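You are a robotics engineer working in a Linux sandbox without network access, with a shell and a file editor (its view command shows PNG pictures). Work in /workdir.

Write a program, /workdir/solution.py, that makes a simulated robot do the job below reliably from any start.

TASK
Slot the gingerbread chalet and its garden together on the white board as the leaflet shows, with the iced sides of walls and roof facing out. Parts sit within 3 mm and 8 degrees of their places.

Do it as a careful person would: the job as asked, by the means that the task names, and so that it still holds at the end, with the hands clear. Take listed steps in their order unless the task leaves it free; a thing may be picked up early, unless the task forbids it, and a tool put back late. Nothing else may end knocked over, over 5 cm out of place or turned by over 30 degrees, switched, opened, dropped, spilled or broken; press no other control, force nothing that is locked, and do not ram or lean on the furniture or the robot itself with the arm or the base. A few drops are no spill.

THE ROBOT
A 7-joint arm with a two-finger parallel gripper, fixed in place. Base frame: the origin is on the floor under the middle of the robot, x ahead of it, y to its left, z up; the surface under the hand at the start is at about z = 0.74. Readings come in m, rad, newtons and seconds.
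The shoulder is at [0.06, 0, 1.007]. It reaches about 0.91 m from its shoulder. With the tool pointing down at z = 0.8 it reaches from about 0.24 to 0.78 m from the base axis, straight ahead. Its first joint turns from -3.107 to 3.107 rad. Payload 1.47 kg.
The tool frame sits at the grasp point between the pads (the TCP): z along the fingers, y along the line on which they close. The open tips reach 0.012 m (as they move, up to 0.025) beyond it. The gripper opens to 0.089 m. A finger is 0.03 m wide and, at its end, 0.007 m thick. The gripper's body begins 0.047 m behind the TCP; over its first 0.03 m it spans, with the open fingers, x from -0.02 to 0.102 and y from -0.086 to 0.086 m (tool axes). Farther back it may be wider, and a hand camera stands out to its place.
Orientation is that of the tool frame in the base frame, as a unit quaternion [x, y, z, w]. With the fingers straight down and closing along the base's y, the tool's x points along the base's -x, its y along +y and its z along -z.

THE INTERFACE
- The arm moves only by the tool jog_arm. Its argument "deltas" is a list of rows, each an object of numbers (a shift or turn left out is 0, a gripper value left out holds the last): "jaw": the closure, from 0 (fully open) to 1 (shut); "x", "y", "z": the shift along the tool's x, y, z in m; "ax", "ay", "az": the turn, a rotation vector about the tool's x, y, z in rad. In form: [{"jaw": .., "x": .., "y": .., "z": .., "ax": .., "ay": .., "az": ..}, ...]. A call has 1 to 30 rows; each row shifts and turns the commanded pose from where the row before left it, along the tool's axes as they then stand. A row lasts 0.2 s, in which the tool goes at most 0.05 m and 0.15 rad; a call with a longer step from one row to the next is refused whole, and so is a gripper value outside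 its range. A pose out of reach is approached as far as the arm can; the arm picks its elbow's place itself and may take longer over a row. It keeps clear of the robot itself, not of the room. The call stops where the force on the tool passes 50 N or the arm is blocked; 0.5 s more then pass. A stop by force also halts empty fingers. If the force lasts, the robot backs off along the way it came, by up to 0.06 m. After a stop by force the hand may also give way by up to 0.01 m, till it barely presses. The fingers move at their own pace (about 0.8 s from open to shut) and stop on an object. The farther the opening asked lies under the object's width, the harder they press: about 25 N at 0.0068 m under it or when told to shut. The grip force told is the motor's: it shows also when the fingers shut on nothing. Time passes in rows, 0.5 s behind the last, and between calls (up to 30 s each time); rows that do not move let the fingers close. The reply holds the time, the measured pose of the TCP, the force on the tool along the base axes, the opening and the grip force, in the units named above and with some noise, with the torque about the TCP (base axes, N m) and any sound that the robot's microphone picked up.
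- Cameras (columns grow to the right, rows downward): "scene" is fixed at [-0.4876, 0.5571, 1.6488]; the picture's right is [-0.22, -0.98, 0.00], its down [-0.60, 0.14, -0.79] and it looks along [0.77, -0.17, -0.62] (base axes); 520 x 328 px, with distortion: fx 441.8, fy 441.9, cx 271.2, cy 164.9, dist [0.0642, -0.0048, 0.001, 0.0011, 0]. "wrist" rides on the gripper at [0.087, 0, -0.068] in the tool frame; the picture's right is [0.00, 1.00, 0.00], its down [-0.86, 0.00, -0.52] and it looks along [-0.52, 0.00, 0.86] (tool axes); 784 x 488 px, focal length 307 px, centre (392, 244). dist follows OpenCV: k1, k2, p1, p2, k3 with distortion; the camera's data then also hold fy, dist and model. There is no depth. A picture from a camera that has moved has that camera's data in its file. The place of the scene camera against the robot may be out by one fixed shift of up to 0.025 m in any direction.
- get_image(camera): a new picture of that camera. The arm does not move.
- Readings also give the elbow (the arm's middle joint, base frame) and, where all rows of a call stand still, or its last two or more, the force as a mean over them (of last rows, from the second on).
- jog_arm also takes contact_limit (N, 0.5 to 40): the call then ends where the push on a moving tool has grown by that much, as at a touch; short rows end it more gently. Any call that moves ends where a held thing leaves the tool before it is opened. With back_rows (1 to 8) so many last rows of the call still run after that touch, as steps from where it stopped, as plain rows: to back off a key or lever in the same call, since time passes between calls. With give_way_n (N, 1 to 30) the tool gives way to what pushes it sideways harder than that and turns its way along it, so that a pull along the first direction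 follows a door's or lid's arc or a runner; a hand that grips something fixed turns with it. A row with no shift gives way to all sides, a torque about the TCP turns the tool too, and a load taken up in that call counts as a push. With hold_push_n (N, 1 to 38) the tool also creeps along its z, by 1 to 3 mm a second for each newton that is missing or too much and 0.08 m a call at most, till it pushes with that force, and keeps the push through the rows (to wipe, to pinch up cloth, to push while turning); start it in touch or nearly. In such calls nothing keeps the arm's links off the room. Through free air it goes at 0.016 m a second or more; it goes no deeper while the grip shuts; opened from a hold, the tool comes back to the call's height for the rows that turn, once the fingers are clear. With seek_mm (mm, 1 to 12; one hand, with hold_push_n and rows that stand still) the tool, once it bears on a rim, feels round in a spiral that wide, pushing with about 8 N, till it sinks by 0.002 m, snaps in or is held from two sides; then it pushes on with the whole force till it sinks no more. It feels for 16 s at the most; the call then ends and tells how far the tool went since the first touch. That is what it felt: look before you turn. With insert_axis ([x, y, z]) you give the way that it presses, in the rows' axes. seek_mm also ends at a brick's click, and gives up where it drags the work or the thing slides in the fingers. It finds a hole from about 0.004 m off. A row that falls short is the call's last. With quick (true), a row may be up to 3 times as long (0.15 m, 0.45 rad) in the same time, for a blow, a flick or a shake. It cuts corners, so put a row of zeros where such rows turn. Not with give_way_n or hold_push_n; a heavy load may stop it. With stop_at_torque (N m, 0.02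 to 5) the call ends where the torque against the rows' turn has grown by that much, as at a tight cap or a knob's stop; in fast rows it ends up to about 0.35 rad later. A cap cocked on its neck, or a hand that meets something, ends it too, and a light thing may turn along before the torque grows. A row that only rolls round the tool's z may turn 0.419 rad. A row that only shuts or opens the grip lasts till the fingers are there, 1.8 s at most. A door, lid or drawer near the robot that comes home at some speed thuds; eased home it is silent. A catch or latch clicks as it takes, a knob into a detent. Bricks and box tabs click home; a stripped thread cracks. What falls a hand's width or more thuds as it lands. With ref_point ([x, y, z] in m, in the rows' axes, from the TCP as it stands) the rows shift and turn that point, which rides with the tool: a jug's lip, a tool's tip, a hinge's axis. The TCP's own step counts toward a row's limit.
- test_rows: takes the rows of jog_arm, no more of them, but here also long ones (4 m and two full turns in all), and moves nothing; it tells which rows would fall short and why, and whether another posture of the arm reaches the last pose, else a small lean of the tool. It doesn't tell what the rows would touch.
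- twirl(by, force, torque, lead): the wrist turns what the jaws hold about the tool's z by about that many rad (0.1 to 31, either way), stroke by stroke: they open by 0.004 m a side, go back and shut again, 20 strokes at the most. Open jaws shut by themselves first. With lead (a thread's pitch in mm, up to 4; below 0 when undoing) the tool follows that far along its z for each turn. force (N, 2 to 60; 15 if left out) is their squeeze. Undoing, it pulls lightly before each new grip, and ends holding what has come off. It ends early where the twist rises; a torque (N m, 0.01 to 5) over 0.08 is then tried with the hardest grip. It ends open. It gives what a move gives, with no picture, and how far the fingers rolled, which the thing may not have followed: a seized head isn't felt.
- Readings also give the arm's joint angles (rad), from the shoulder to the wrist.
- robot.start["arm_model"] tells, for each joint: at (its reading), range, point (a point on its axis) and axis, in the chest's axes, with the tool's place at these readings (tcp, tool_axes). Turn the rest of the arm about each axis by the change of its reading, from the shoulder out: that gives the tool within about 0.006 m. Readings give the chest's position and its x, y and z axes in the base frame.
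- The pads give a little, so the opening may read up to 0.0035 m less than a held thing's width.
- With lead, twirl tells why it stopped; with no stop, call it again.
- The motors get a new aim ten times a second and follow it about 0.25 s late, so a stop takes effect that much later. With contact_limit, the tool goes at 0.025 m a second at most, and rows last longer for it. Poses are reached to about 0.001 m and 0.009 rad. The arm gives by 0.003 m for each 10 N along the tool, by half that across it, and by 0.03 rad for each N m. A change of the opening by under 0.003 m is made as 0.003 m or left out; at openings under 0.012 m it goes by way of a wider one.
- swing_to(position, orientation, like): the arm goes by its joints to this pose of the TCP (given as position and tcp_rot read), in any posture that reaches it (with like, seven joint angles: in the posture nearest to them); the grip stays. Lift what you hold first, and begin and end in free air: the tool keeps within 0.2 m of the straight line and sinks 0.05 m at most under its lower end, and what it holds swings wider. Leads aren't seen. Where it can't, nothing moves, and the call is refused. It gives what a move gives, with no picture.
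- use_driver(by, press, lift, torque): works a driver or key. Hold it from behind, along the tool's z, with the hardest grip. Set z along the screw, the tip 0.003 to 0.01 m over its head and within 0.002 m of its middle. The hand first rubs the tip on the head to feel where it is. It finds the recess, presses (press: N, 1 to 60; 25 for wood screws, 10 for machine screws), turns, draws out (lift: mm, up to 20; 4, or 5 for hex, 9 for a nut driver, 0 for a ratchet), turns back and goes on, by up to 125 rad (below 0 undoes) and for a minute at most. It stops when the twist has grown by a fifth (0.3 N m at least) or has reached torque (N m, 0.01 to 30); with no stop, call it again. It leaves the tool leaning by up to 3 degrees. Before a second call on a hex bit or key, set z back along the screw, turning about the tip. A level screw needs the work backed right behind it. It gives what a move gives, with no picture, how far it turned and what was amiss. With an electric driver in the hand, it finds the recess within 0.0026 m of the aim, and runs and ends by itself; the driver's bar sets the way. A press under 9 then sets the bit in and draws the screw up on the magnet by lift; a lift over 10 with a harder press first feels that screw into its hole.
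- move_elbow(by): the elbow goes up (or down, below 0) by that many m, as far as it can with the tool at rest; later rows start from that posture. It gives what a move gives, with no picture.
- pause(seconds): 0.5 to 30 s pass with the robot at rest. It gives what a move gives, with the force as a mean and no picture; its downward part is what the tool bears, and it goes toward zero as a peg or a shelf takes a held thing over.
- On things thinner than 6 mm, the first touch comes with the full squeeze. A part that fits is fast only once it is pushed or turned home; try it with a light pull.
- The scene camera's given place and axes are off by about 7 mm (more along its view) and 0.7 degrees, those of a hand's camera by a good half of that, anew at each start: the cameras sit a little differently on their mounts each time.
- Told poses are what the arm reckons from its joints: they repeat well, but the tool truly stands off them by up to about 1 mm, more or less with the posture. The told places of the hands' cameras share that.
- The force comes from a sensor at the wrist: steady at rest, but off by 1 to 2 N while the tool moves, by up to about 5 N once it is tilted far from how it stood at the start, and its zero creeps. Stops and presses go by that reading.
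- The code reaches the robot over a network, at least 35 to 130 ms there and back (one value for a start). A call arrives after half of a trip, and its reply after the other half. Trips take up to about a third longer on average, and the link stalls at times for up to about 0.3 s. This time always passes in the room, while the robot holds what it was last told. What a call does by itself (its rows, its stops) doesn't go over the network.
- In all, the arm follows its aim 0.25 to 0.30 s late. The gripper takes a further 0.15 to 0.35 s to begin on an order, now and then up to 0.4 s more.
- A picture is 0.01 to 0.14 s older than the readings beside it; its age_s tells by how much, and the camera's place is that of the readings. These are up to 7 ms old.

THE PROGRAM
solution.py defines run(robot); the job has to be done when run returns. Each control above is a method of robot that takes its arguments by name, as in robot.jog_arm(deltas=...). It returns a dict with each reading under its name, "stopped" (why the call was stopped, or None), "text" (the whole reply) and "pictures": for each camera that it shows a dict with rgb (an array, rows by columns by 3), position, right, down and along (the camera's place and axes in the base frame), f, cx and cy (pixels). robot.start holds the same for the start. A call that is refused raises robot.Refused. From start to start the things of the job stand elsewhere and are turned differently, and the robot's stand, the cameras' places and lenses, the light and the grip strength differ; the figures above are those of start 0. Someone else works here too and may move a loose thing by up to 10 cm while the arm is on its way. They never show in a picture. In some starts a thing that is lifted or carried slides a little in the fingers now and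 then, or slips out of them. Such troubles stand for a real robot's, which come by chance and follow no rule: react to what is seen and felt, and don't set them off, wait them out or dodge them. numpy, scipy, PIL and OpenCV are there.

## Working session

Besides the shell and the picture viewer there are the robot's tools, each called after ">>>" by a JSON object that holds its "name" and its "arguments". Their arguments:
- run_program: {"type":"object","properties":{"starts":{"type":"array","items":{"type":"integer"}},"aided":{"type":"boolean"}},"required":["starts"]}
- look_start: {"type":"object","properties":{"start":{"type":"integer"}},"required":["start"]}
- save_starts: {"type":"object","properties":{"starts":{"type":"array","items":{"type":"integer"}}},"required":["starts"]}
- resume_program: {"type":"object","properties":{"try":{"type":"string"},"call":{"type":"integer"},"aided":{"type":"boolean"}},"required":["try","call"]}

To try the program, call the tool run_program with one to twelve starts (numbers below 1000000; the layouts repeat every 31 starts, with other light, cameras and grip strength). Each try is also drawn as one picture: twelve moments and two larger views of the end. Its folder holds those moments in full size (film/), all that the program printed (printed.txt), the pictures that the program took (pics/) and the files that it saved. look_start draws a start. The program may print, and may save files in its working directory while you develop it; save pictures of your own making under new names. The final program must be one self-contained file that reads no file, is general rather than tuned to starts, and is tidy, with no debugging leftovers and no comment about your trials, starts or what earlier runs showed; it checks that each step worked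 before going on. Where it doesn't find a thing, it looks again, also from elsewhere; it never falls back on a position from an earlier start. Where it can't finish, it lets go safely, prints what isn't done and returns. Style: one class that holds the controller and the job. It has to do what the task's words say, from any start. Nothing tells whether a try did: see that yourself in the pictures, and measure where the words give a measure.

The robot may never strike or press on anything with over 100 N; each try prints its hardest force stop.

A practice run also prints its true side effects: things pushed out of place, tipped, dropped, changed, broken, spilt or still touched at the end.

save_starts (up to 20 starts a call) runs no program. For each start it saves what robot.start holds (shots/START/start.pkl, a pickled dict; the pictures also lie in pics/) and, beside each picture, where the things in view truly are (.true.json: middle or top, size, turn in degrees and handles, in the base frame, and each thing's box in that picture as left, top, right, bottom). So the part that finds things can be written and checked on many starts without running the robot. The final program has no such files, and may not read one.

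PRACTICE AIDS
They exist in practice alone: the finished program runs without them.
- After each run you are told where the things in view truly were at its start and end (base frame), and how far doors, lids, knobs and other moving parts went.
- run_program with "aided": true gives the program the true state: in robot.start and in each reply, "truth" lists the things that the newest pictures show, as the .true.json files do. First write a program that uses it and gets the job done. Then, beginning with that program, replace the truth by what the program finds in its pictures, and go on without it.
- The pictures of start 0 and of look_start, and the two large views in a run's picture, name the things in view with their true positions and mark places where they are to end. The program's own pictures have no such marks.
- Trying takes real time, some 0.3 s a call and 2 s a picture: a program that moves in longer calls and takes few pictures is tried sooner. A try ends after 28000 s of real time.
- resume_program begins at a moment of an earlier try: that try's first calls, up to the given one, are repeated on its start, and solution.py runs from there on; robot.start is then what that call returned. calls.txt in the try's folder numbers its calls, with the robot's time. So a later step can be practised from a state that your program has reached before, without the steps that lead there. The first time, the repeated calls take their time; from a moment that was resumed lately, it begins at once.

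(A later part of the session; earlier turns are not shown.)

```bash
cd /workdir && ls && wc -l src/*.py && cat build.sh
```

```text
B1.npy
asides.py
base.py
build.sh
cal0.py
cases.pkl
dev.py
dr.sh
drops.py
e1.py
e10.py
e11.py
e12.py
e13.py
e14.py
e15.py
e16.py
e2.py
e3.py
e4.py
e5.py
e6.py
e7.py
e8.py
e9.py
ed.py
exp.sh
jt.py
lg.sh
m2.py
m3.py
m4.py
meas.py
mk.sh
mont.py
mv.py
pics
resume.sh
runs
shots
slides.py
solution.py
src
src_ctx3
src_ctx5
src_ctx7a
start0
t0.py
t1.py
t10.py
t11.py
t12.py
t13.py
t14.py
t15.py
t16.py
t17.py
t18.py
t19.py
t2.py
t20.py
t21.py
t22.py
t3.py
t4.py
t5.py
t6.py
t7.py
t8.py
t9.py
tab.py
v
vis0.py
x1.npy
   279 src/00_geom.py
   309 src/05_vision.py
   222 src/07_kit.py
    80 src/08_fallen.py
   268 src/10_motion.py
   303 src/20_look.py
   180 src/30_plan.py
   379 src/40_job.py
  2020 total
#!/bin/bash
# ./build.sh = with DEV lines ; ./build.sh final = stripped
cd /workdir
if [ "$1" = final ]; then cat src/*.py | grep -v '#DEV$' > solution.py; else cat src/*.py > solution.py; fi
python3 -c "import ast;ast.parse(open('solution.py').read())" && wc -l solution.py
```

```bash
cd /workdir && cat src/00_geom.py src/05_vision.py
```

```text
"""Builds the gingerbread chalet and its garden on the white board.

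Every part is known by its shape.  The wrist camera is calibrated on the board; parts are found by
colour and measured by fitting their edges.  Before each insertion the held part and the house are
measured in one picture.  Lengths are in metres, except in the drawings of the parts (millimetres).
"""
import contextlib
import itertools
from types import SimpleNamespace as Record

import cv2
import numpy as np
from scipy.optimize import least_squares
from scipy.spatial.transform import Rotation

MM = 1e-3
PI = np.pi
UP = np.array([0.0, 0.0, 1.0])
FULL = 0.089


def rot(*vector):
    return cv2.Rodrigues(np.ravel(vector).astype(float))[0]


def rotvec(R):
    return Rotation.from_matrix(R[:3, :3]).as_rotvec()


def pose(p=(0, 0, 0), R=None):
    M = np.eye(4)
    M[:3, 3] = p
    if R is not None:
        M[:3, :3] = R
    return M


def twist(x):
    return pose(x[:3], rot(x[3:]))


def untwist(M):
    return np.r_[M[:3, 3], rotvec(M)]


def inv(M):
    return pose(-M[:3, :3].T @ M[:3, 3], M[:3, :3].T)


def apply(M, points):
    return np.asarray(points) @ M[:3, :3].T + M[:3, 3]


def shifted(M, shift):
    return pose(M[:3, 3] + shift, M[:3, :3])


def norm(v):
    return np.linalg.norm(v, axis=-1)


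def unit(v):
    return v / np.maximum(norm(v), 1e-12)[..., None]


def wrap(angle):
    return (angle + PI) % (2 * PI) - PI


def level(v):
    return v * [1.0, 1.0, 0.0]


def without(things, left_out):
    return [t for t in things if not any(t is other for other in left_out)]


def downward(heading):
    """Tool axes with the fingers down and the camera looking toward the heading."""
    return rot(0, 0, heading) @ np.diag([-1.0, 1.0, -1.0])


def rect(cx, cy, w, h):
    return [(cx - w / 2, cy - h / 2), (cx + w / 2, cy - h / 2), (cx + w / 2, cy + h / 2), (cx - w / 2, cy + h / 2)]


def octagon(cx, cy, across):
    r = across / 2 / np.cos(PI / 8)
    return [(cx + r * np.cos(a), cy + r * np.sin(a)) for a in (np.arange(8) + 0.5) * PI / 4]


def mirrored(half):
    """A counter-clockwise outline from its right half, given from the bottom up."""
    return list(half) + [(-x, y) for x, y in reversed(half)]


def inside(points, a, b):
    """Even-odd test of 2-D points against the closed rings made of the segments a-b."""
    x, y = points[:, :1], points[:, 1:2]
    straddle = (a[:, 1] > y) != (b[:, 1] > y)
    rise = np.where(b[:, 1] == a[:, 1], 1.0, b[:, 1] - a[:, 1])
    return (straddle & (x < a[:, 0] + (y - a[:, 1]) * (b[:, 0] - a[:, 0]) / rise)).sum(1) % 2 == 1


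def prism(outline, lo, hi, colour, holes=(), upright=False):
    """An outline in x-y drawn out along z, or an upright one in x-z drawn out along y."""
    rings = [np.array(outline) * MM] + [np.array(h)[::-1] * MM for h in holes]
    return Record(a=np.vstack(rings), b=np.vstack([np.roll(r, -1, 0) for r in rings]),
                  before=np.vstack([np.roll(r, 1, 0) for r in rings]), lo=lo * MM, hi=hi * MM, colour=colour,
                  axes=rot(PI / 2, 0, 0) if upright else np.eye(3))


def blocked(solid, eye, points):
    """Which of the points the prism hides from the eye."""
    e, p = eye @ solid.axes, points @ solid.axes
    d = e - p
    lo = np.r_[solid.a.min(0), solid.lo]
    hi = np.r_[solid.a.max(0), solid.hi]
    d = np.where(np.abs(d) < 1e-9, 1e-9, d)
    t0, t1 = (lo - p) / d, (hi - p) / d
    enter, leave = np.maximum(np.minimum(t0, t1).max(1), 0), np.minimum(np.maximum(t0, t1).min(1), 1)
    hit = enter < leave
    k = np.flatnonzero(hit)
    if len(k):
        s = p[k, :2] + (enter[k, None] + 1e-6) * d[k, :2]
        r = (leave[k] - enter[k])[:, None] * d[k, :2]
        side, q = solid.b - solid.a, solid.a[None] - s[:, None]
        den = r[:, None, 0] * side[:, 1] - r[:, None, 1] * side[:, 0]
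        den = np.where(np.abs(den) < 1e-15, 1e-15, den)
        t = (q[..., 0] * side[:, 1] - q[..., 1] * side[:, 0]) / den
        u = (q[..., 0] * r[:, None, 1] - q[..., 1] * r[:, None, 0]) / den
        hit[k] = ((t > 0) & (t < 1) & (u >= 0) & (u <= 1)).any(1) | inside(s, solid.a, solid.b)
    return hit


def prism_edges(solid, step):
    """Rows of point, direction and the normals of the two faces that meet there."""
    rows = []

    def line(p, q, n1, n2):
        length = norm(q - p)
        count = int(round(length / step + 0.1))
        for t in (np.arange(count) + 0.5) / max(count, 1):
            rows.append([p + t * (q - p), (q - p) / length, n1, n2])

    for o, a, b in zip(solid.before, solid.a, solid.b):
        out, last = (np.r_[unit(np.array([v[1], -v[0]])), 0] for v in (b - a, a - o))
        line(np.r_[a, solid.hi], np.r_[b, solid.hi], UP, out)
        line(np.r_[b, solid.lo], np.r_[a, solid.lo], -UP, out)
        if out @ last < 0.95:
            line(np.r_[a, solid.lo], np.r_[a, solid.hi], last, out)
    return np.array(rows) @ solid.axes.T


def prism_faces(solid, step):
    """Rows of point and normal, spread over the faces."""
    lo, hi = solid.a.min(0), solid.a.max(0)
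    spread = [l + (h - l) * (np.arange(n) + 0.5) / n for l, h in zip(np.r_[lo, solid.lo], np.r_[hi, solid.hi])
              for n in [max(1, int(round((h - l) / step)))]]
    grid = np.array(list(itertools.product(*spread[:2])))
    rows = [[np.r_[g, w], n] for g in grid[inside(grid, solid.a, solid.b)]
            for w, n in ((solid.hi, UP), (solid.lo, -UP))]
    for a, b in zip(solid.a, solid.b):
        count = int(round(norm(b - a) / step))
        out = np.r_[unit(np.array([b[1] - a[1], a[0] - b[0]])), 0]
        rows += [[np.r_[a + (i + 0.5) / count * (b - a), w], out] for i in range(count) for w in spread[2]]
    return np.array(rows) @ solid.axes.T


def turned_skin(profile, sides=20):
    """Edge rows and face rows of the facets that a profile of (radius, height) sweeps about z."""
    r, z = (np.array(profile) * MM).T
    a = np.arange(sides) * 2 * PI / sides
    grid = np.stack([np.outer(r, np.cos(a)), np.outer(r, np.sin(a)), np.outer(z, np.ones(sides))], -1)
    round_step, up_step = np.roll(grid, -1, 1) - grid, grid[1:] - grid[:-1]
    normal = unit(np.cross(round_step[1:] + round_step[:-1], up_step))
    ribs = [grid[:-1] + up_step / 2, unit(up_step), np.roll(normal, 1, 1), normal]
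    hoops = [(grid + round_step / 2)[1:-1], unit(round_step[1:-1]), normal[:-1], normal[1:]]
    faces = [grid[:-1] + up_step / 2 + (round_step[1:] + round_step[:-1]) / 4, normal]
    return (np.vstack([np.stack(rows, 2).reshape(-1, 4, 3) for rows in (ribs, hoops)]),
            np.stack(faces, 2).reshape(-1, 2, 3))


def shape(solids, step=2.0, turned=()):
    """A part made of prisms; for a turned part they only cast its shadow and profiles give its look."""
    skins = ([(*turned_skin(profile), colour) for profile, colour in turned]
             or [(prism_edges(s, step * MM), prism_faces(s, 2 * step * MM), s.colour) for s in solids])
    edges, faces = (np.vstack([skin[k] for skin in skins]) for k in (0, 1))
    edge_colours, face_colours = (np.concatenate([[skin[2]] * len(skin[k]) for skin in skins]) for k in (0, 1))
    points = np.vstack([edges[:, 0], faces[:, 0]])
    outward = unit(edges[:, 2] + edges[:, 3])
    outer = (points @ outward.T).max(0) - (edges[:, 0] * outward).sum(1) < 2.5 * MM
    return Record(solids=solids, outer=outer, edges=edges, faces=faces, edge_colours=edge_colours,
                  face_colours=face_colours, points=points, middle=(points.min(0) + points.max(0)) / 2,
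                  radius=norm(np.ptp(points, axis=0)) / 2)


def rounded(width, depth, radius):
    arc = np.linspace(0, PI / 2, 5)
    return [(sx * (width / 2 - radius) + radius * np.cos(a + k * PI / 2),
             sy * (depth / 2 - radius) + radius * np.sin(a + k * PI / 2))
            for k, (sx, sy) in enumerate(((1, 1), (-1, 1), (-1, -1), (1, -1))) for a in arc]


GINGER, WHITE, GREEN, RED, WOOD = range(5)
PITCH = np.radians(28.0)
PEGS = [np.array([53.0, 59.7]), np.array([24.7, 74.8])]
HOUSE_Y, WALL_X, GABLE_Y, RIDGE_Z = 25.0, 46.0, 42.0, 83.0


def roof_peg(foot):
    down, out = np.array([np.cos(PITCH), -np.sin(PITCH)]), np.array([np.sin(PITCH), np.cos(PITCH)])
    return [tuple(foot + u * down + v * out) for u, v in ((6, 0), (6, 8), (5, 9), (-5, 9), (-6, 8), (-6, 0))]


FIR_SIDE = [(25, 0), (25, 4), (15, 23), (19.5, 23), (10.7, 43), (14.5, 43), (8.2, 64)]
STEM = [(0, -9), (3, -9), (4.1, -7.9), (4.1, -4), (4.1, 0), (7.5, 0), (7.3, 5), (6.6, 10), (5.9, 16.3)]
CAP = [(5.9, 16.3)] + [(12.8 * np.cos(a) ** 0.8, 16.3 + 13.3 * np.sin(a)) for a in np.linspace(0, 1.57, 9)]
SHAPES = dict(
    board=shape([prism(mirrored([(118, -100), (126.5, -96.5), (130, -88), (130, 88), (126.5, 96.5), (118, 100)]),
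                       -16, 0, WHITE,
                       holes=[rect(s * WALL_X, HOUSE_Y, 8.5, 50.5) for s in (-1, 1)]
                       + [rect(s * 97, -62, 16.5, 6.5) for s in (-1, 1)] + [octagon(36, -72, 8.5)])], step=3.5),
    wall=shape([prism(mirrored([(24, -9), (25, -8), (25, 0), (56, 0), (56, 52), (48, 52), (46.4, 49.5), (46.4, 26),
                                (37.6, 26), (37.6, 49.5), (36, 52)]), -4, 4, GINGER, upright=True)]),
    gable=shape([prism(mirrored([(40, 0), (41.6, 2.5), (41.6, 26), (50.4, 26), (50.4, 2.5), (52, 0), (60, 0), (60, 56)]
                                + roof_peg(PEGS[0]) + roof_peg(PEGS[1])
                                + [(9.3, RIDGE_Z), (4, RIDGE_Z), (4, 91), (3, 92)]), -4, 4, GINGER, upright=True)]),
    plank=shape([prism(rect(0, 0, 130, 30.7), 0, 8, GINGER, holes=[rect(s * GABLE_Y, 0, 9.3, 12.5) for s in (-1, 1)])]),
    beam=shape([prism(rect(0, 0, 130, 18), 0, 13, WHITE,
                      holes=[rect(s * GABLE_Y, 0, 9.3, 8.5) for s in (-1, 1)] + [rect(0, 0, 8.5, 8.5)])]),
    red_fir=shape([prism(mirrored([(7, -9), (8, -8), (8, 0)] + FIR_SIDE + [(5, 64), (3.4, 61.5), (3.4, 32)]),
                         -3, 3, GREEN, upright=True)], step=1.5),
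    white_fir=shape([prism([(3.4, 32), (3.4, 2.5), (5, 0)] + mirrored(FIR_SIDE) + [(-5, 0), (-3.4, 2.5), (-3.4, 32)],
                           -3, 3, GREEN, upright=True)], step=1.5),
    chimney=shape([prism(rect(0, 0, 17.7, 17.7), 0, 24.7, GINGER), prism(rect(0, 0, 20.5, 20.5), 24.7, 28.1, WHITE),
                   prism(rect(0, 0, 7.7, 7.7), -9, 0, GINGER)], step=1.2),
    toadstool=shape([prism(octagon(0, 0, 6.6), -8, 0, WHITE), prism(octagon(0, 0, 11), 0.5, 17, WHITE),
                     prism(octagon(0, 0, 22), 16.8, 21, RED), prism(octagon(0, 0, 15), 21, 26, RED)],
                    turned=[(STEM, WHITE), (CAP, RED)]),
    wall_rack=shape([prism(rounded(140, 180, 6), -22, 0, WOOD,
                           holes=[rect(0, y, w, 8.5) for y, w in ((-67.5, 50.5), (-22.5, 50.5), (22.5, 120.5),
                                                                  (67.5, 120.5))])], step=3.5),
    fir_rack=shape([prism(rounded(400, 50, 6), -22, 0, WOOD,
                          holes=[rect(x, 0, w, 6.5) for x, w in ((-145, 16.5), (-75, 50.5), (-5, 16.5), (65, 50.5))]
                          + [rect(125, 0, 8.5, 8.5), octagon(170, 0, 8.5)])], step=3.5))
RACKS = dict(wall_rack=[("wall", 0, -67.5, 0), ("wall", 0, -22.5, 0), ("gable", 0, 22.5, -10), ("gable", 0, 67.5, -10)],
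             fir_rack=[("red_fir", -145, 0, 0), ("white_fir", -75, 0, -10), ("red_fir", -5, 0, 0),
                       ("white_fir", 65, 0, -10)])


def tip_length(opening):
    """How far the fingertips reach beyond the TCP."""
    return np.interp(opening, [0, 0.008, 0.018, 0.031, 0.045, 0.06, 0.075, FULL],
                     [0.0248, 0.0254, 0.0256, 0.0252, 0.0238, 0.0214, 0.0177, 0.0127])


def hand_boxes(opening):
    """Low and high corners of the boxes that hold the fingers, the gripper and its camera, in tool axes."""
    gap, tip = opening / 2 / MM, tip_length(opening) / MM
    finger = [(15.5, gap, gap + 7.5, tip - 20, tip), (16, gap, gap + 13, tip - 39, tip - 20),
              (16, gap, gap + 22, tip - 50, tip - 39), (18, gap, gap + 34, -47, tip - 50)]
    boxes = [[(-w, min(s * a, s * b), top), (w, max(s * a, s * b), end)]
             for w, a, b, top, end in finger for s in (-1, 1)]
    wide = max(50, gap + 42)
    return np.array(boxes + [[(-22, -wide, -77), (102, wide, -47)], [(-45, -62, -250), (115, 62, -77)]]) * MM


def hand_corners(M, opening):
    return apply(M, [corner for box in hand_boxes(opening) for corner in itertools.product(*box.T)])


def clearance(M, opening, points):
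    """The least distance from the hand to the points; all but the fingertips count as a little bigger."""
    q = apply(inv(M), points)
    q = q[(np.abs(q[:, 1]) < 0.11) & (np.abs(q[:, 0] - 0.035) < 0.11) & (q[:, 2] < 0.036)]
    gaps = [norm(np.maximum(np.maximum(low - p, p - high), 0)).min(initial=0.01)
            for low, high in hand_boxes(opening) for p in [q[q[:, 2] < high[2] + 0.01]]]
    return min(gaps - np.array([0, 0, 0, 0, 1, 1, 2, 2, 5, 5]) * MM)


def make_view(picture, camera, hand=None, opening=FULL):
    """A picture with its camera's pose; what the fingers hide is marked as unseen."""
    rgb, f, centre = picture["rgb"], picture["f"], np.array([picture["cx"], picture["cy"]])
    if picture.get("dist") is not None:
        lens = np.array([[f, 0, centre[0]], [0, picture.get("fy", f), centre[1]], [0, 0, 1]])
        rgb = cv2.undistort(rgb, lens, np.array(picture["dist"], float))
    view = Record(rgb=rgb, camera=camera, f=f, centre=centre, looks=None,
                  smooth=cv2.GaussianBlur(rgb.astype(np.float32), (0, 0), 0.6))
    hidden = np.zeros(rgb.shape[:2], np.uint8)
    for box in hand_boxes(opening)[:8] if hand is not None else ():
        corners = project(view, apply(hand, list(itertools.product(*box.T))))[0]
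        cv2.fillConvexPoly(hidden, cv2.convexHull(np.round(corners).astype(np.int32)), 1)
    hidden[[0, -1]] = hidden[:, [0, -1]] = 1
    view.seen = cv2.dilate(hidden, np.ones((5, 5), np.uint8)) == 0
    return view


def project(view, points):
    q = apply(inv(view.camera), points)
    depth = np.maximum(q[..., 2], 1e-3)
    return view.f * q[..., :2] / depth[..., None] + view.centre, depth


def pixels(image, uv, *channel):
    """The nearest pixels; places off the picture give its rim."""
    column, row = (np.clip(uv[..., k] + 0.5, 0, image.shape[1 - k] - 1).astype(np.int32) for k in (0, 1))
    return image[(row, column, *channel)]


def unhidden(eye, points, things):
    """Which of the points have a free line to the eye."""
    free, rays = np.ones(len(points), bool), unit(points - eye)
    for thing in things:
        back = inv(thing.pose)
        near = free & (norm(np.cross(rays, apply(thing.pose, thing.shape.middle) - eye)) < thing.shape.radius + MM)
        for solid in thing.shape.solids if near.any() else ():
            free[near] &= ~blocked(solid, apply(back, eye), apply(back, points[near]))
    return free


def in_sight(view, points, things):
    """Which of the points the view shows, with these things in the way."""
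    return pixels(view.seen, project(view, points)[0]) & unhidden(view.camera[:3, 3], points, things)


def visible_edges(view, things, others=()):
    """Samples of the edges that the view shows: point, direction, and the outward normal if on an outline."""
    eye = view.camera[:3, 3]
    e = np.vstack([t.shape.edges @ t.pose[:3, :3].T + np.outer([1, 0, 0, 0], t.pose[:3, 3]) for t in things])
    sight = unit(eye - e[:, 0])
    front = (sight[:, None] * e[:, 2:]).sum(2) > 0
    outline, normal, corner = front[:, 0] != front[:, 1], np.cross(sight, e[:, 1]), e[:, 2] + e[:, 3]
    keep = (outline | (front.all(1) & ((e[:, 2] * e[:, 3]).sum(1) < 0.6))) & (norm(normal) > 0.25)
    keep[keep] = in_sight(view, (e[:, 0] + 0.1 * MM * corner)[keep], list(things) + list(others))
    outward = unit(normal) * (np.sign((normal * corner).sum(1)) * outline)[:, None]
    return e[keep, 0], e[keep, 1], outward[keep]


def edge_matches(view, points, directions, width):
    """The strongest colour steps across each edge, within a width in metres or a few pixels."""
    uv, depth = project(view, points)
    along = unit(project(view, points + 0.1 * MM * directions)[0] - uv)
    across = along[:, ::-1] * [-1, 1]
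    reach = float(np.clip(width * view.f / np.median(depth), 2.0, 30.0))
    steps = np.arange(-np.ceil(reach) - 1, np.ceil(reach) + 1.1, 0.5)
    line = uv[:, None] + steps[:, None] * across[:, None]
    profile = sum(cv2.remap(view.smooth, (line + s * along[:, None]).astype(np.float32), None, cv2.INTER_CUBIC)
                  for s in (-1.0, 0.0, 1.0)) / 3
    change = profile[:, 2:] - profile[:, :-2]
    grey = change.mean(2)
    slope = np.sqrt(grey ** 2 + 2 * ((change - grey[..., None]) ** 2).sum(2))
    a, b, c = slope[:, :-2], slope[:, 1:-1], slope[:, 2:]
    strength = b / (profile[:, 2:-2].mean(2) + 40) * (b > a) * (b >= c) * pixels(view.seen, line[:, 2:-2])
    offset = steps[2:-2] + 0.25 * (a - c) / np.minimum(a - 2 * b + c, -1e-6)
    best = np.argsort(-strength, 1)[:, :4]
    strength, offset = np.take_along_axis(strength, best, 1), np.take_along_axis(offset, best, 1)
    return Record(across=across, reach=reach, weight=np.clip((strength - 0.025) / 0.1, 0, 1),
                  found=(uv * across).sum(1)[:, None] + np.clip(offset, -99, 99))


def moved(things, change):
    return [thing_of(t.kind, change @ t.pose) for t in things]


def fit_edges(things, frame, views, spread, widths, others=()):
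    """Moves the things together with a frame until their edges lie on those in the views.

    The spread says how far each of the frame's six coordinates is expected to be off.  Outlines may look
    a little swollen or shrunk, which must not be taken for nearness."""
    now, swell, stiffness = frame, 0.0, np.diag(np.r_[spread, 0.3 * MM] ** -2.0)
    information, hits = stiffness, []
    for width in widths:
        sets = []
        for view in views:
            points, directions, outward = visible_edges(view, moved(things, now @ inv(frame)), others)
            if len(points) >= 8:
                sorts = np.c_[norm(outward) > 0, np.abs(directions @ now[:3, 1]) > 0.7]
                match = edge_matches(view, points + swell * outward, directions, width)
                sets.append((view, apply(inv(now), points), outward @ now[:3, :3], sorts, match))
        for narrowing in (0.6, 0.5, 0.4, 0.3, 0.25, 0.25):
            information, pull, hits = stiffness.copy(), -stiffness @ np.r_[untwist(inv(frame) @ now), swell], []
            for view, local, side, sorts, match in sets:
                uv, depth = project(view, apply(now, local + swell * side))
                miss = match.found - (uv * match.across).sum(1)[:, None]
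                sigma = max(narrowing * match.reach, 0.55)
                weight = match.weight * np.exp(-0.5 * (miss / sigma) ** 2)
                hits.append(np.c_[weight.max(1) > 0.1, sorts])
                weight /= (weight.sum(1, keepdims=True) + 0.25) * sigma ** 2 * 4
                slope = np.c_[view.f * match.across, -((uv - view.centre) * match.across).sum(1)] / depth[:, None]
                slope = slope @ view.camera[:3, :3].T @ now[:3, :3]
                slope = np.c_[slope, np.cross(local, slope), (slope * side).sum(1)]
                information += slope.T @ (slope * weight.sum(1)[:, None])
                pull += slope.T @ (weight * miss).sum(1)
            step = np.linalg.solve(information, pull)
            now, swell = now @ twist(step[:6]), swell + step[6]
    hit, outline, crosswise = np.vstack(hits + [np.zeros((0, 3), bool)]).T
    return Record(frame=now, change=now @ inv(frame), covariance=np.linalg.inv(information)[:6, :6],
                  swell=swell,  #DEV
                  count=int(outline.sum()), support=hit[outline].sum() / (outline.sum() + 3),
                  crosswise=hit[crosswise].sum() / (crosswise.sum() + 1))


def hand_eye(sightings, board):
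    """The camera's error on its mount and the board's pose, from (told camera, fit of the board) pairs."""
    wobble = np.diag(np.square([0.5 * MM] * 3 + [0.002] * 3))
    weights = [np.linalg.cholesky(np.linalg.inv(fit.covariance + wobble)).T for _, fit in sightings]

    def misfit(x):
        rows = [w @ untwist(inv(told @ twist(x[:6]) @ fit.seen) @ board @ twist(x[6:]))
                for w, (told, fit) in zip(weights, sightings)]
        return np.r_[np.concatenate(rows), x[:3] / 0.01, x[3:6] / 0.02, x[9:11] / 0.001]

    x = least_squares(misfit, np.zeros(12), loss="soft_l1", f_scale=2.0, x_scale=MM).x
    return twist(x[:6]), board @ twist(x[6:]), np.abs(misfit(x)[:-8]).reshape(-1, 6).max(1)


def chroma(rgb):
    tone = np.log(rgb + 5.0)
    return tone[..., :2] - tone[..., 1:]


def white_of(view):
    """The tint of the brightest things in a view that holds the board."""
    blue = view.smooth[..., 2]
    return np.median(chroma(view.smooth[blue >= np.percentile(blue, 92)]), 0)


def read_colours(view, white):
    """Notes how much each pixel looks like each of the materials."""
    def ramp(x, low, high):
        return np.clip((x - low) / (high - low), 0, 1)

    rgb = cv2.GaussianBlur(view.smooth, (0, 0), 0.7)
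    a, b = np.moveaxis(chroma(rgb) - white, 2, 0)
    view.looks = np.dstack([ramp(a + b, 0.8, 1.1) * ramp(b, 0.22, 0.42),
                            ramp(a + b, 0.3, 0.14) * ramp(rgb.mean(2), 45, 80),
                            ramp(b - a, 0.45, 0.85),
                            ramp(a - b, 0.35, 0.65) * ramp(rgb[..., 0], 35, 65),
                            ramp(a + b, 0.42, 0.55) * ramp(a + b, 1.05, 0.85)]).astype(np.float32)
    view.looks[~view.seen] = -1
    return view


def discounting(view, things):
    """The view with no say on a colour wherever one of the things accounts for that colour."""
    looks = view.looks.copy()
    for thing in things:
        uv, depth = project(view, apply(thing.pose, thing.shape.edges[:, 0]))
        if depth.min() > 0.02:
            covered = cv2.fillConvexPoly(np.zeros(looks.shape[:2], np.uint8), cv2.convexHull(uv.astype(np.int32)), 1)
            covered = cv2.dilate(covered, np.ones((4, 4), np.uint8)) > 0
            for colour in set(thing.shape.face_colours):
                looks[covered, colour] = -1
    return Record(**dict(vars(view), looks=looks))


def spread_out(rows, count):
    """So many of the rows, taken evenly from all of them."""
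    return rows[(np.arange(min(count, len(rows))) * 0.6180339887 % 1 * len(rows)).astype(int)]


def probes(things, count, margin):
    """Points that should show a material's colour, and points just off the edges that should not."""
    inner, outer = [], []
    for t in things:
        R, f, e = t.pose[:3, :3].T, t.shape.faces, t.shape.edges[t.shape.outer]
        inner.append(np.c_[apply(t.pose, f[:, 0]), f[:, 1] @ R, f[:, 1] @ R, t.shape.face_colours])
        halo = e[:, 0] + margin * unit(e[:, 2] + e[:, 3])
        outer.append(np.c_[apply(t.pose, halo), e[:, 2] @ R, e[:, 3] @ R, t.shape.edge_colours[t.shape.outer]])
    inner, outer = np.vstack(inner), np.vstack(outer)
    return spread_out(inner[inner[:, 5] > -0.5], count), spread_out(outer, count)


def colour_score(samples, frames, views, hiding=None):
    """How well the colours in the views agree with the probes, for each of many frames."""
    totals = np.zeros((2, 2, len(frames)))
    for view in views:
        relative = (inv(view.camera) @ frames).astype(np.float32)
        eyes = -np.einsum("kij,ki->kj", relative[:, :3, :3], relative[:, :3, 3])
        for total, rows, is_halo in zip(totals, samples, (False, True)):
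            q = relative[:, :3, :3] @ rows[:, :3].T.astype(np.float32) + relative[:, :3, 3:]
            uv = np.moveaxis(view.f * q[:, :2] / np.maximum(q[:, 2:], 1e-3), 1, 2) + view.centre
            front = [eyes @ n.T > (rows[:, :3] * n).sum(1) for n in (rows[:, 3:6], rows[:, 6:9])]
            colours = rows[:, 9].astype(int)
            value = pixels(view.looks, uv, colours)
            used = (front[0] != front[1] if is_halo else front[0]) & (value >= 0)
            if hiding is not None:
                used[0] &= in_sight(view, apply(frames[0], rows[:, :3] + 0.2 * MM * rows[:, 3:6]), hiding[is_halo])
            weight = used * np.array([1, 0.5, 1, 1, 0.2])[colours]
            total += (weight * value).sum(1), weight.sum(1)
    (shown, inner), (spilt, outer) = totals
    doubt = 0.08 * len(samples[0])
    return shown / (inner + doubt) - (spilt + 0.25 * doubt) / (outer + 0.5 * doubt)


def colour_scores(samples, frames, views):
    return np.concatenate([colour_score(samples, frames[k:k + 3000], views) for k in range(0, len(frames), 3000)])


def level_frames(places, yaws):
    frames = np.tile(np.eye(4), (len(places), len(yaws), 1, 1))
    frames[..., :3, :3] = Rotation.from_rotvec(np.outer(yaws, UP)).as_matrix()
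    frames[..., :3, 3] = places[:, None]
    return frames.reshape(-1, 4, 4)


def grid_around(centre, radius, step):
    span = np.arange(-radius, radius + step / 2, step)
    return centre + np.stack(np.meshgrid(span, span, [0.0]), -1)[:, :, 0]


def seeds(thing, views, centre, radius, step):
    """Places over which the views show a patch of the thing's colours that is not much wider than the thing."""
    places = grid_around(centre, radius, step)
    points = apply(thing.pose, thing.shape.points)
    lift = UP * (points[:, 2].max() - min(np.ptp(points[:, 2]) / 2, 8 * MM))
    wide = int((np.sort(np.ptp(points, axis=0))[1] * 1.4 + 12 * MM) / step) | 1
    colours = [RED] if RED in thing.shape.face_colours else list(set(thing.shape.face_colours))
    votes, count = 0.0, 0.5
    for view in views:
        value = pixels(view.looks, project(view, places + lift)[0])[..., colours]
        patch = cv2.morphologyEx(np.maximum(value, 0), cv2.MORPH_TOPHAT, np.ones((wide, wide), np.uint8))
        votes = votes + cv2.blur(np.atleast_3d(patch).max(2), (3, 3))
        count = count + (value >= 0).all(2)
    share = (votes / count * (norm((places - SHOULDER)[..., :2]) < 0.91) * (norm(places - centre) < radius)).ravel()
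    return places.reshape(-1, 3)[np.argsort(-share)[:min(2000, int((share > 0.2).sum()))]]


def colour_search(things, views, centre, radius, step, turns, keep):
    """Likely level frames for things that are given in such a frame, the best first."""
    anchor = apply(things[0].pose, things[0].shape.middle)
    if len(things) > 1 and radius < 0.2:
        anchor, places = things[-1].pose[:3, 3], grid_around(centre, radius, step).reshape(-1, 3)
        places = places[norm(places - centre) < radius]
    else:
        places = seeds(things[0], views, centre, radius, step)
    if not len(places):
        return []
    centring = pose(anchor * [-1, -1, 0])
    samples = probes(moved(things, centring), 70, 1.3 * step)
    turn_step = min(1.3 * step / norm(samples[1][:, :2]).max(), PI / 8)
    frames = level_frames(places, np.arange(0, 2 * PI / turns, turn_step))
    score = colour_scores(samples, frames, views)
    nudges = level_frames(grid_around(np.zeros(3), step, step / 2).reshape(-1, 3), np.linspace(-1, 1, 5) * turn_step)
    samples, found = probes(moved(things, centring), 200, step), []
    while len(found) < keep and score.max() > 0.12:
        best = frames[score.argmax()]
        near = best @ nudges
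        found.append(near[colour_score(samples, near, views).argmax()] @ centring)
        angle = np.arctan2(frames[:, 1, 0], frames[:, 0, 0]) - np.arctan2(best[1, 0], best[0, 0])
        score[(norm(frames[:, :2, 3] - best[:2, 3]) < max(3 * step, 0.35 * things[0].shape.radius))
              & (np.abs(wrap(angle * turns)) < turns * 0.5)] = 0
    return found


def merit(things, views, others, fit):
    """Edges and colours taken together: about 0.5 or more for a thing that is really there."""
    hiding = [list(things) + list(others), list(others)]
    margin = 3.5 * np.median([project(v, things[0].pose[:3, 3])[1] / v.f for v in views])
    return fit.support * colour_score(probes(things, 250, max(margin, 3 * MM)), np.eye(4)[None], views, hiding)[0]


def thing_of(kind, M, base=None, seat=None):
    """A thing at a pose; base is the rack or board that it is slotted into, at its seat."""
    return Record(kind=kind, shape=SHAPES[kind], pose=M, base=base, seat=seat, face_down=False)


def resting(kind, R=np.eye(3)):
    """The part turned like that, with its middle over the origin and its lowest point at height zero."""
    shift = -R @ SHAPES[kind].middle
    shift[2] = -(SHAPES[kind].points @ R[2]).min()
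    return thing_of(kind, pose(shift, R))


def detect(layout, views, centre, radius, others, keep, loose_height=1.5 * MM):
    """Where the things of the layout, which keep together, may stand: (merit, frame), the best first."""
    step = np.clip(layout[0].shape.radius / 9, 4 * MM, 12 * MM)
    turns = 2 if layout[0].kind in ("plank", "beam", "board") and len(layout) == 1 else 1
    if layout[0].kind in ("chimney", "toadstool") and layout[0].pose[2, 2] > 0.99:
        turns = 4 if layout[0].kind == "chimney" else 16
    views, found = [discounting(view, others) for view in views], []
    for frame in colour_search(layout, views, centre, radius, step, turns, keep):
        things = moved(layout, frame)
        fit = fit_edges(things, frame, views, [step, step, loose_height, 0.004, 0.004, 0.1],
                        [step, step / 2, 1.5 * MM], others)
        found.append((merit(moved(things, fit.change), views, others, fit), fit.frame))
    return sorted(found, key=lambda entry: -entry[0])
```

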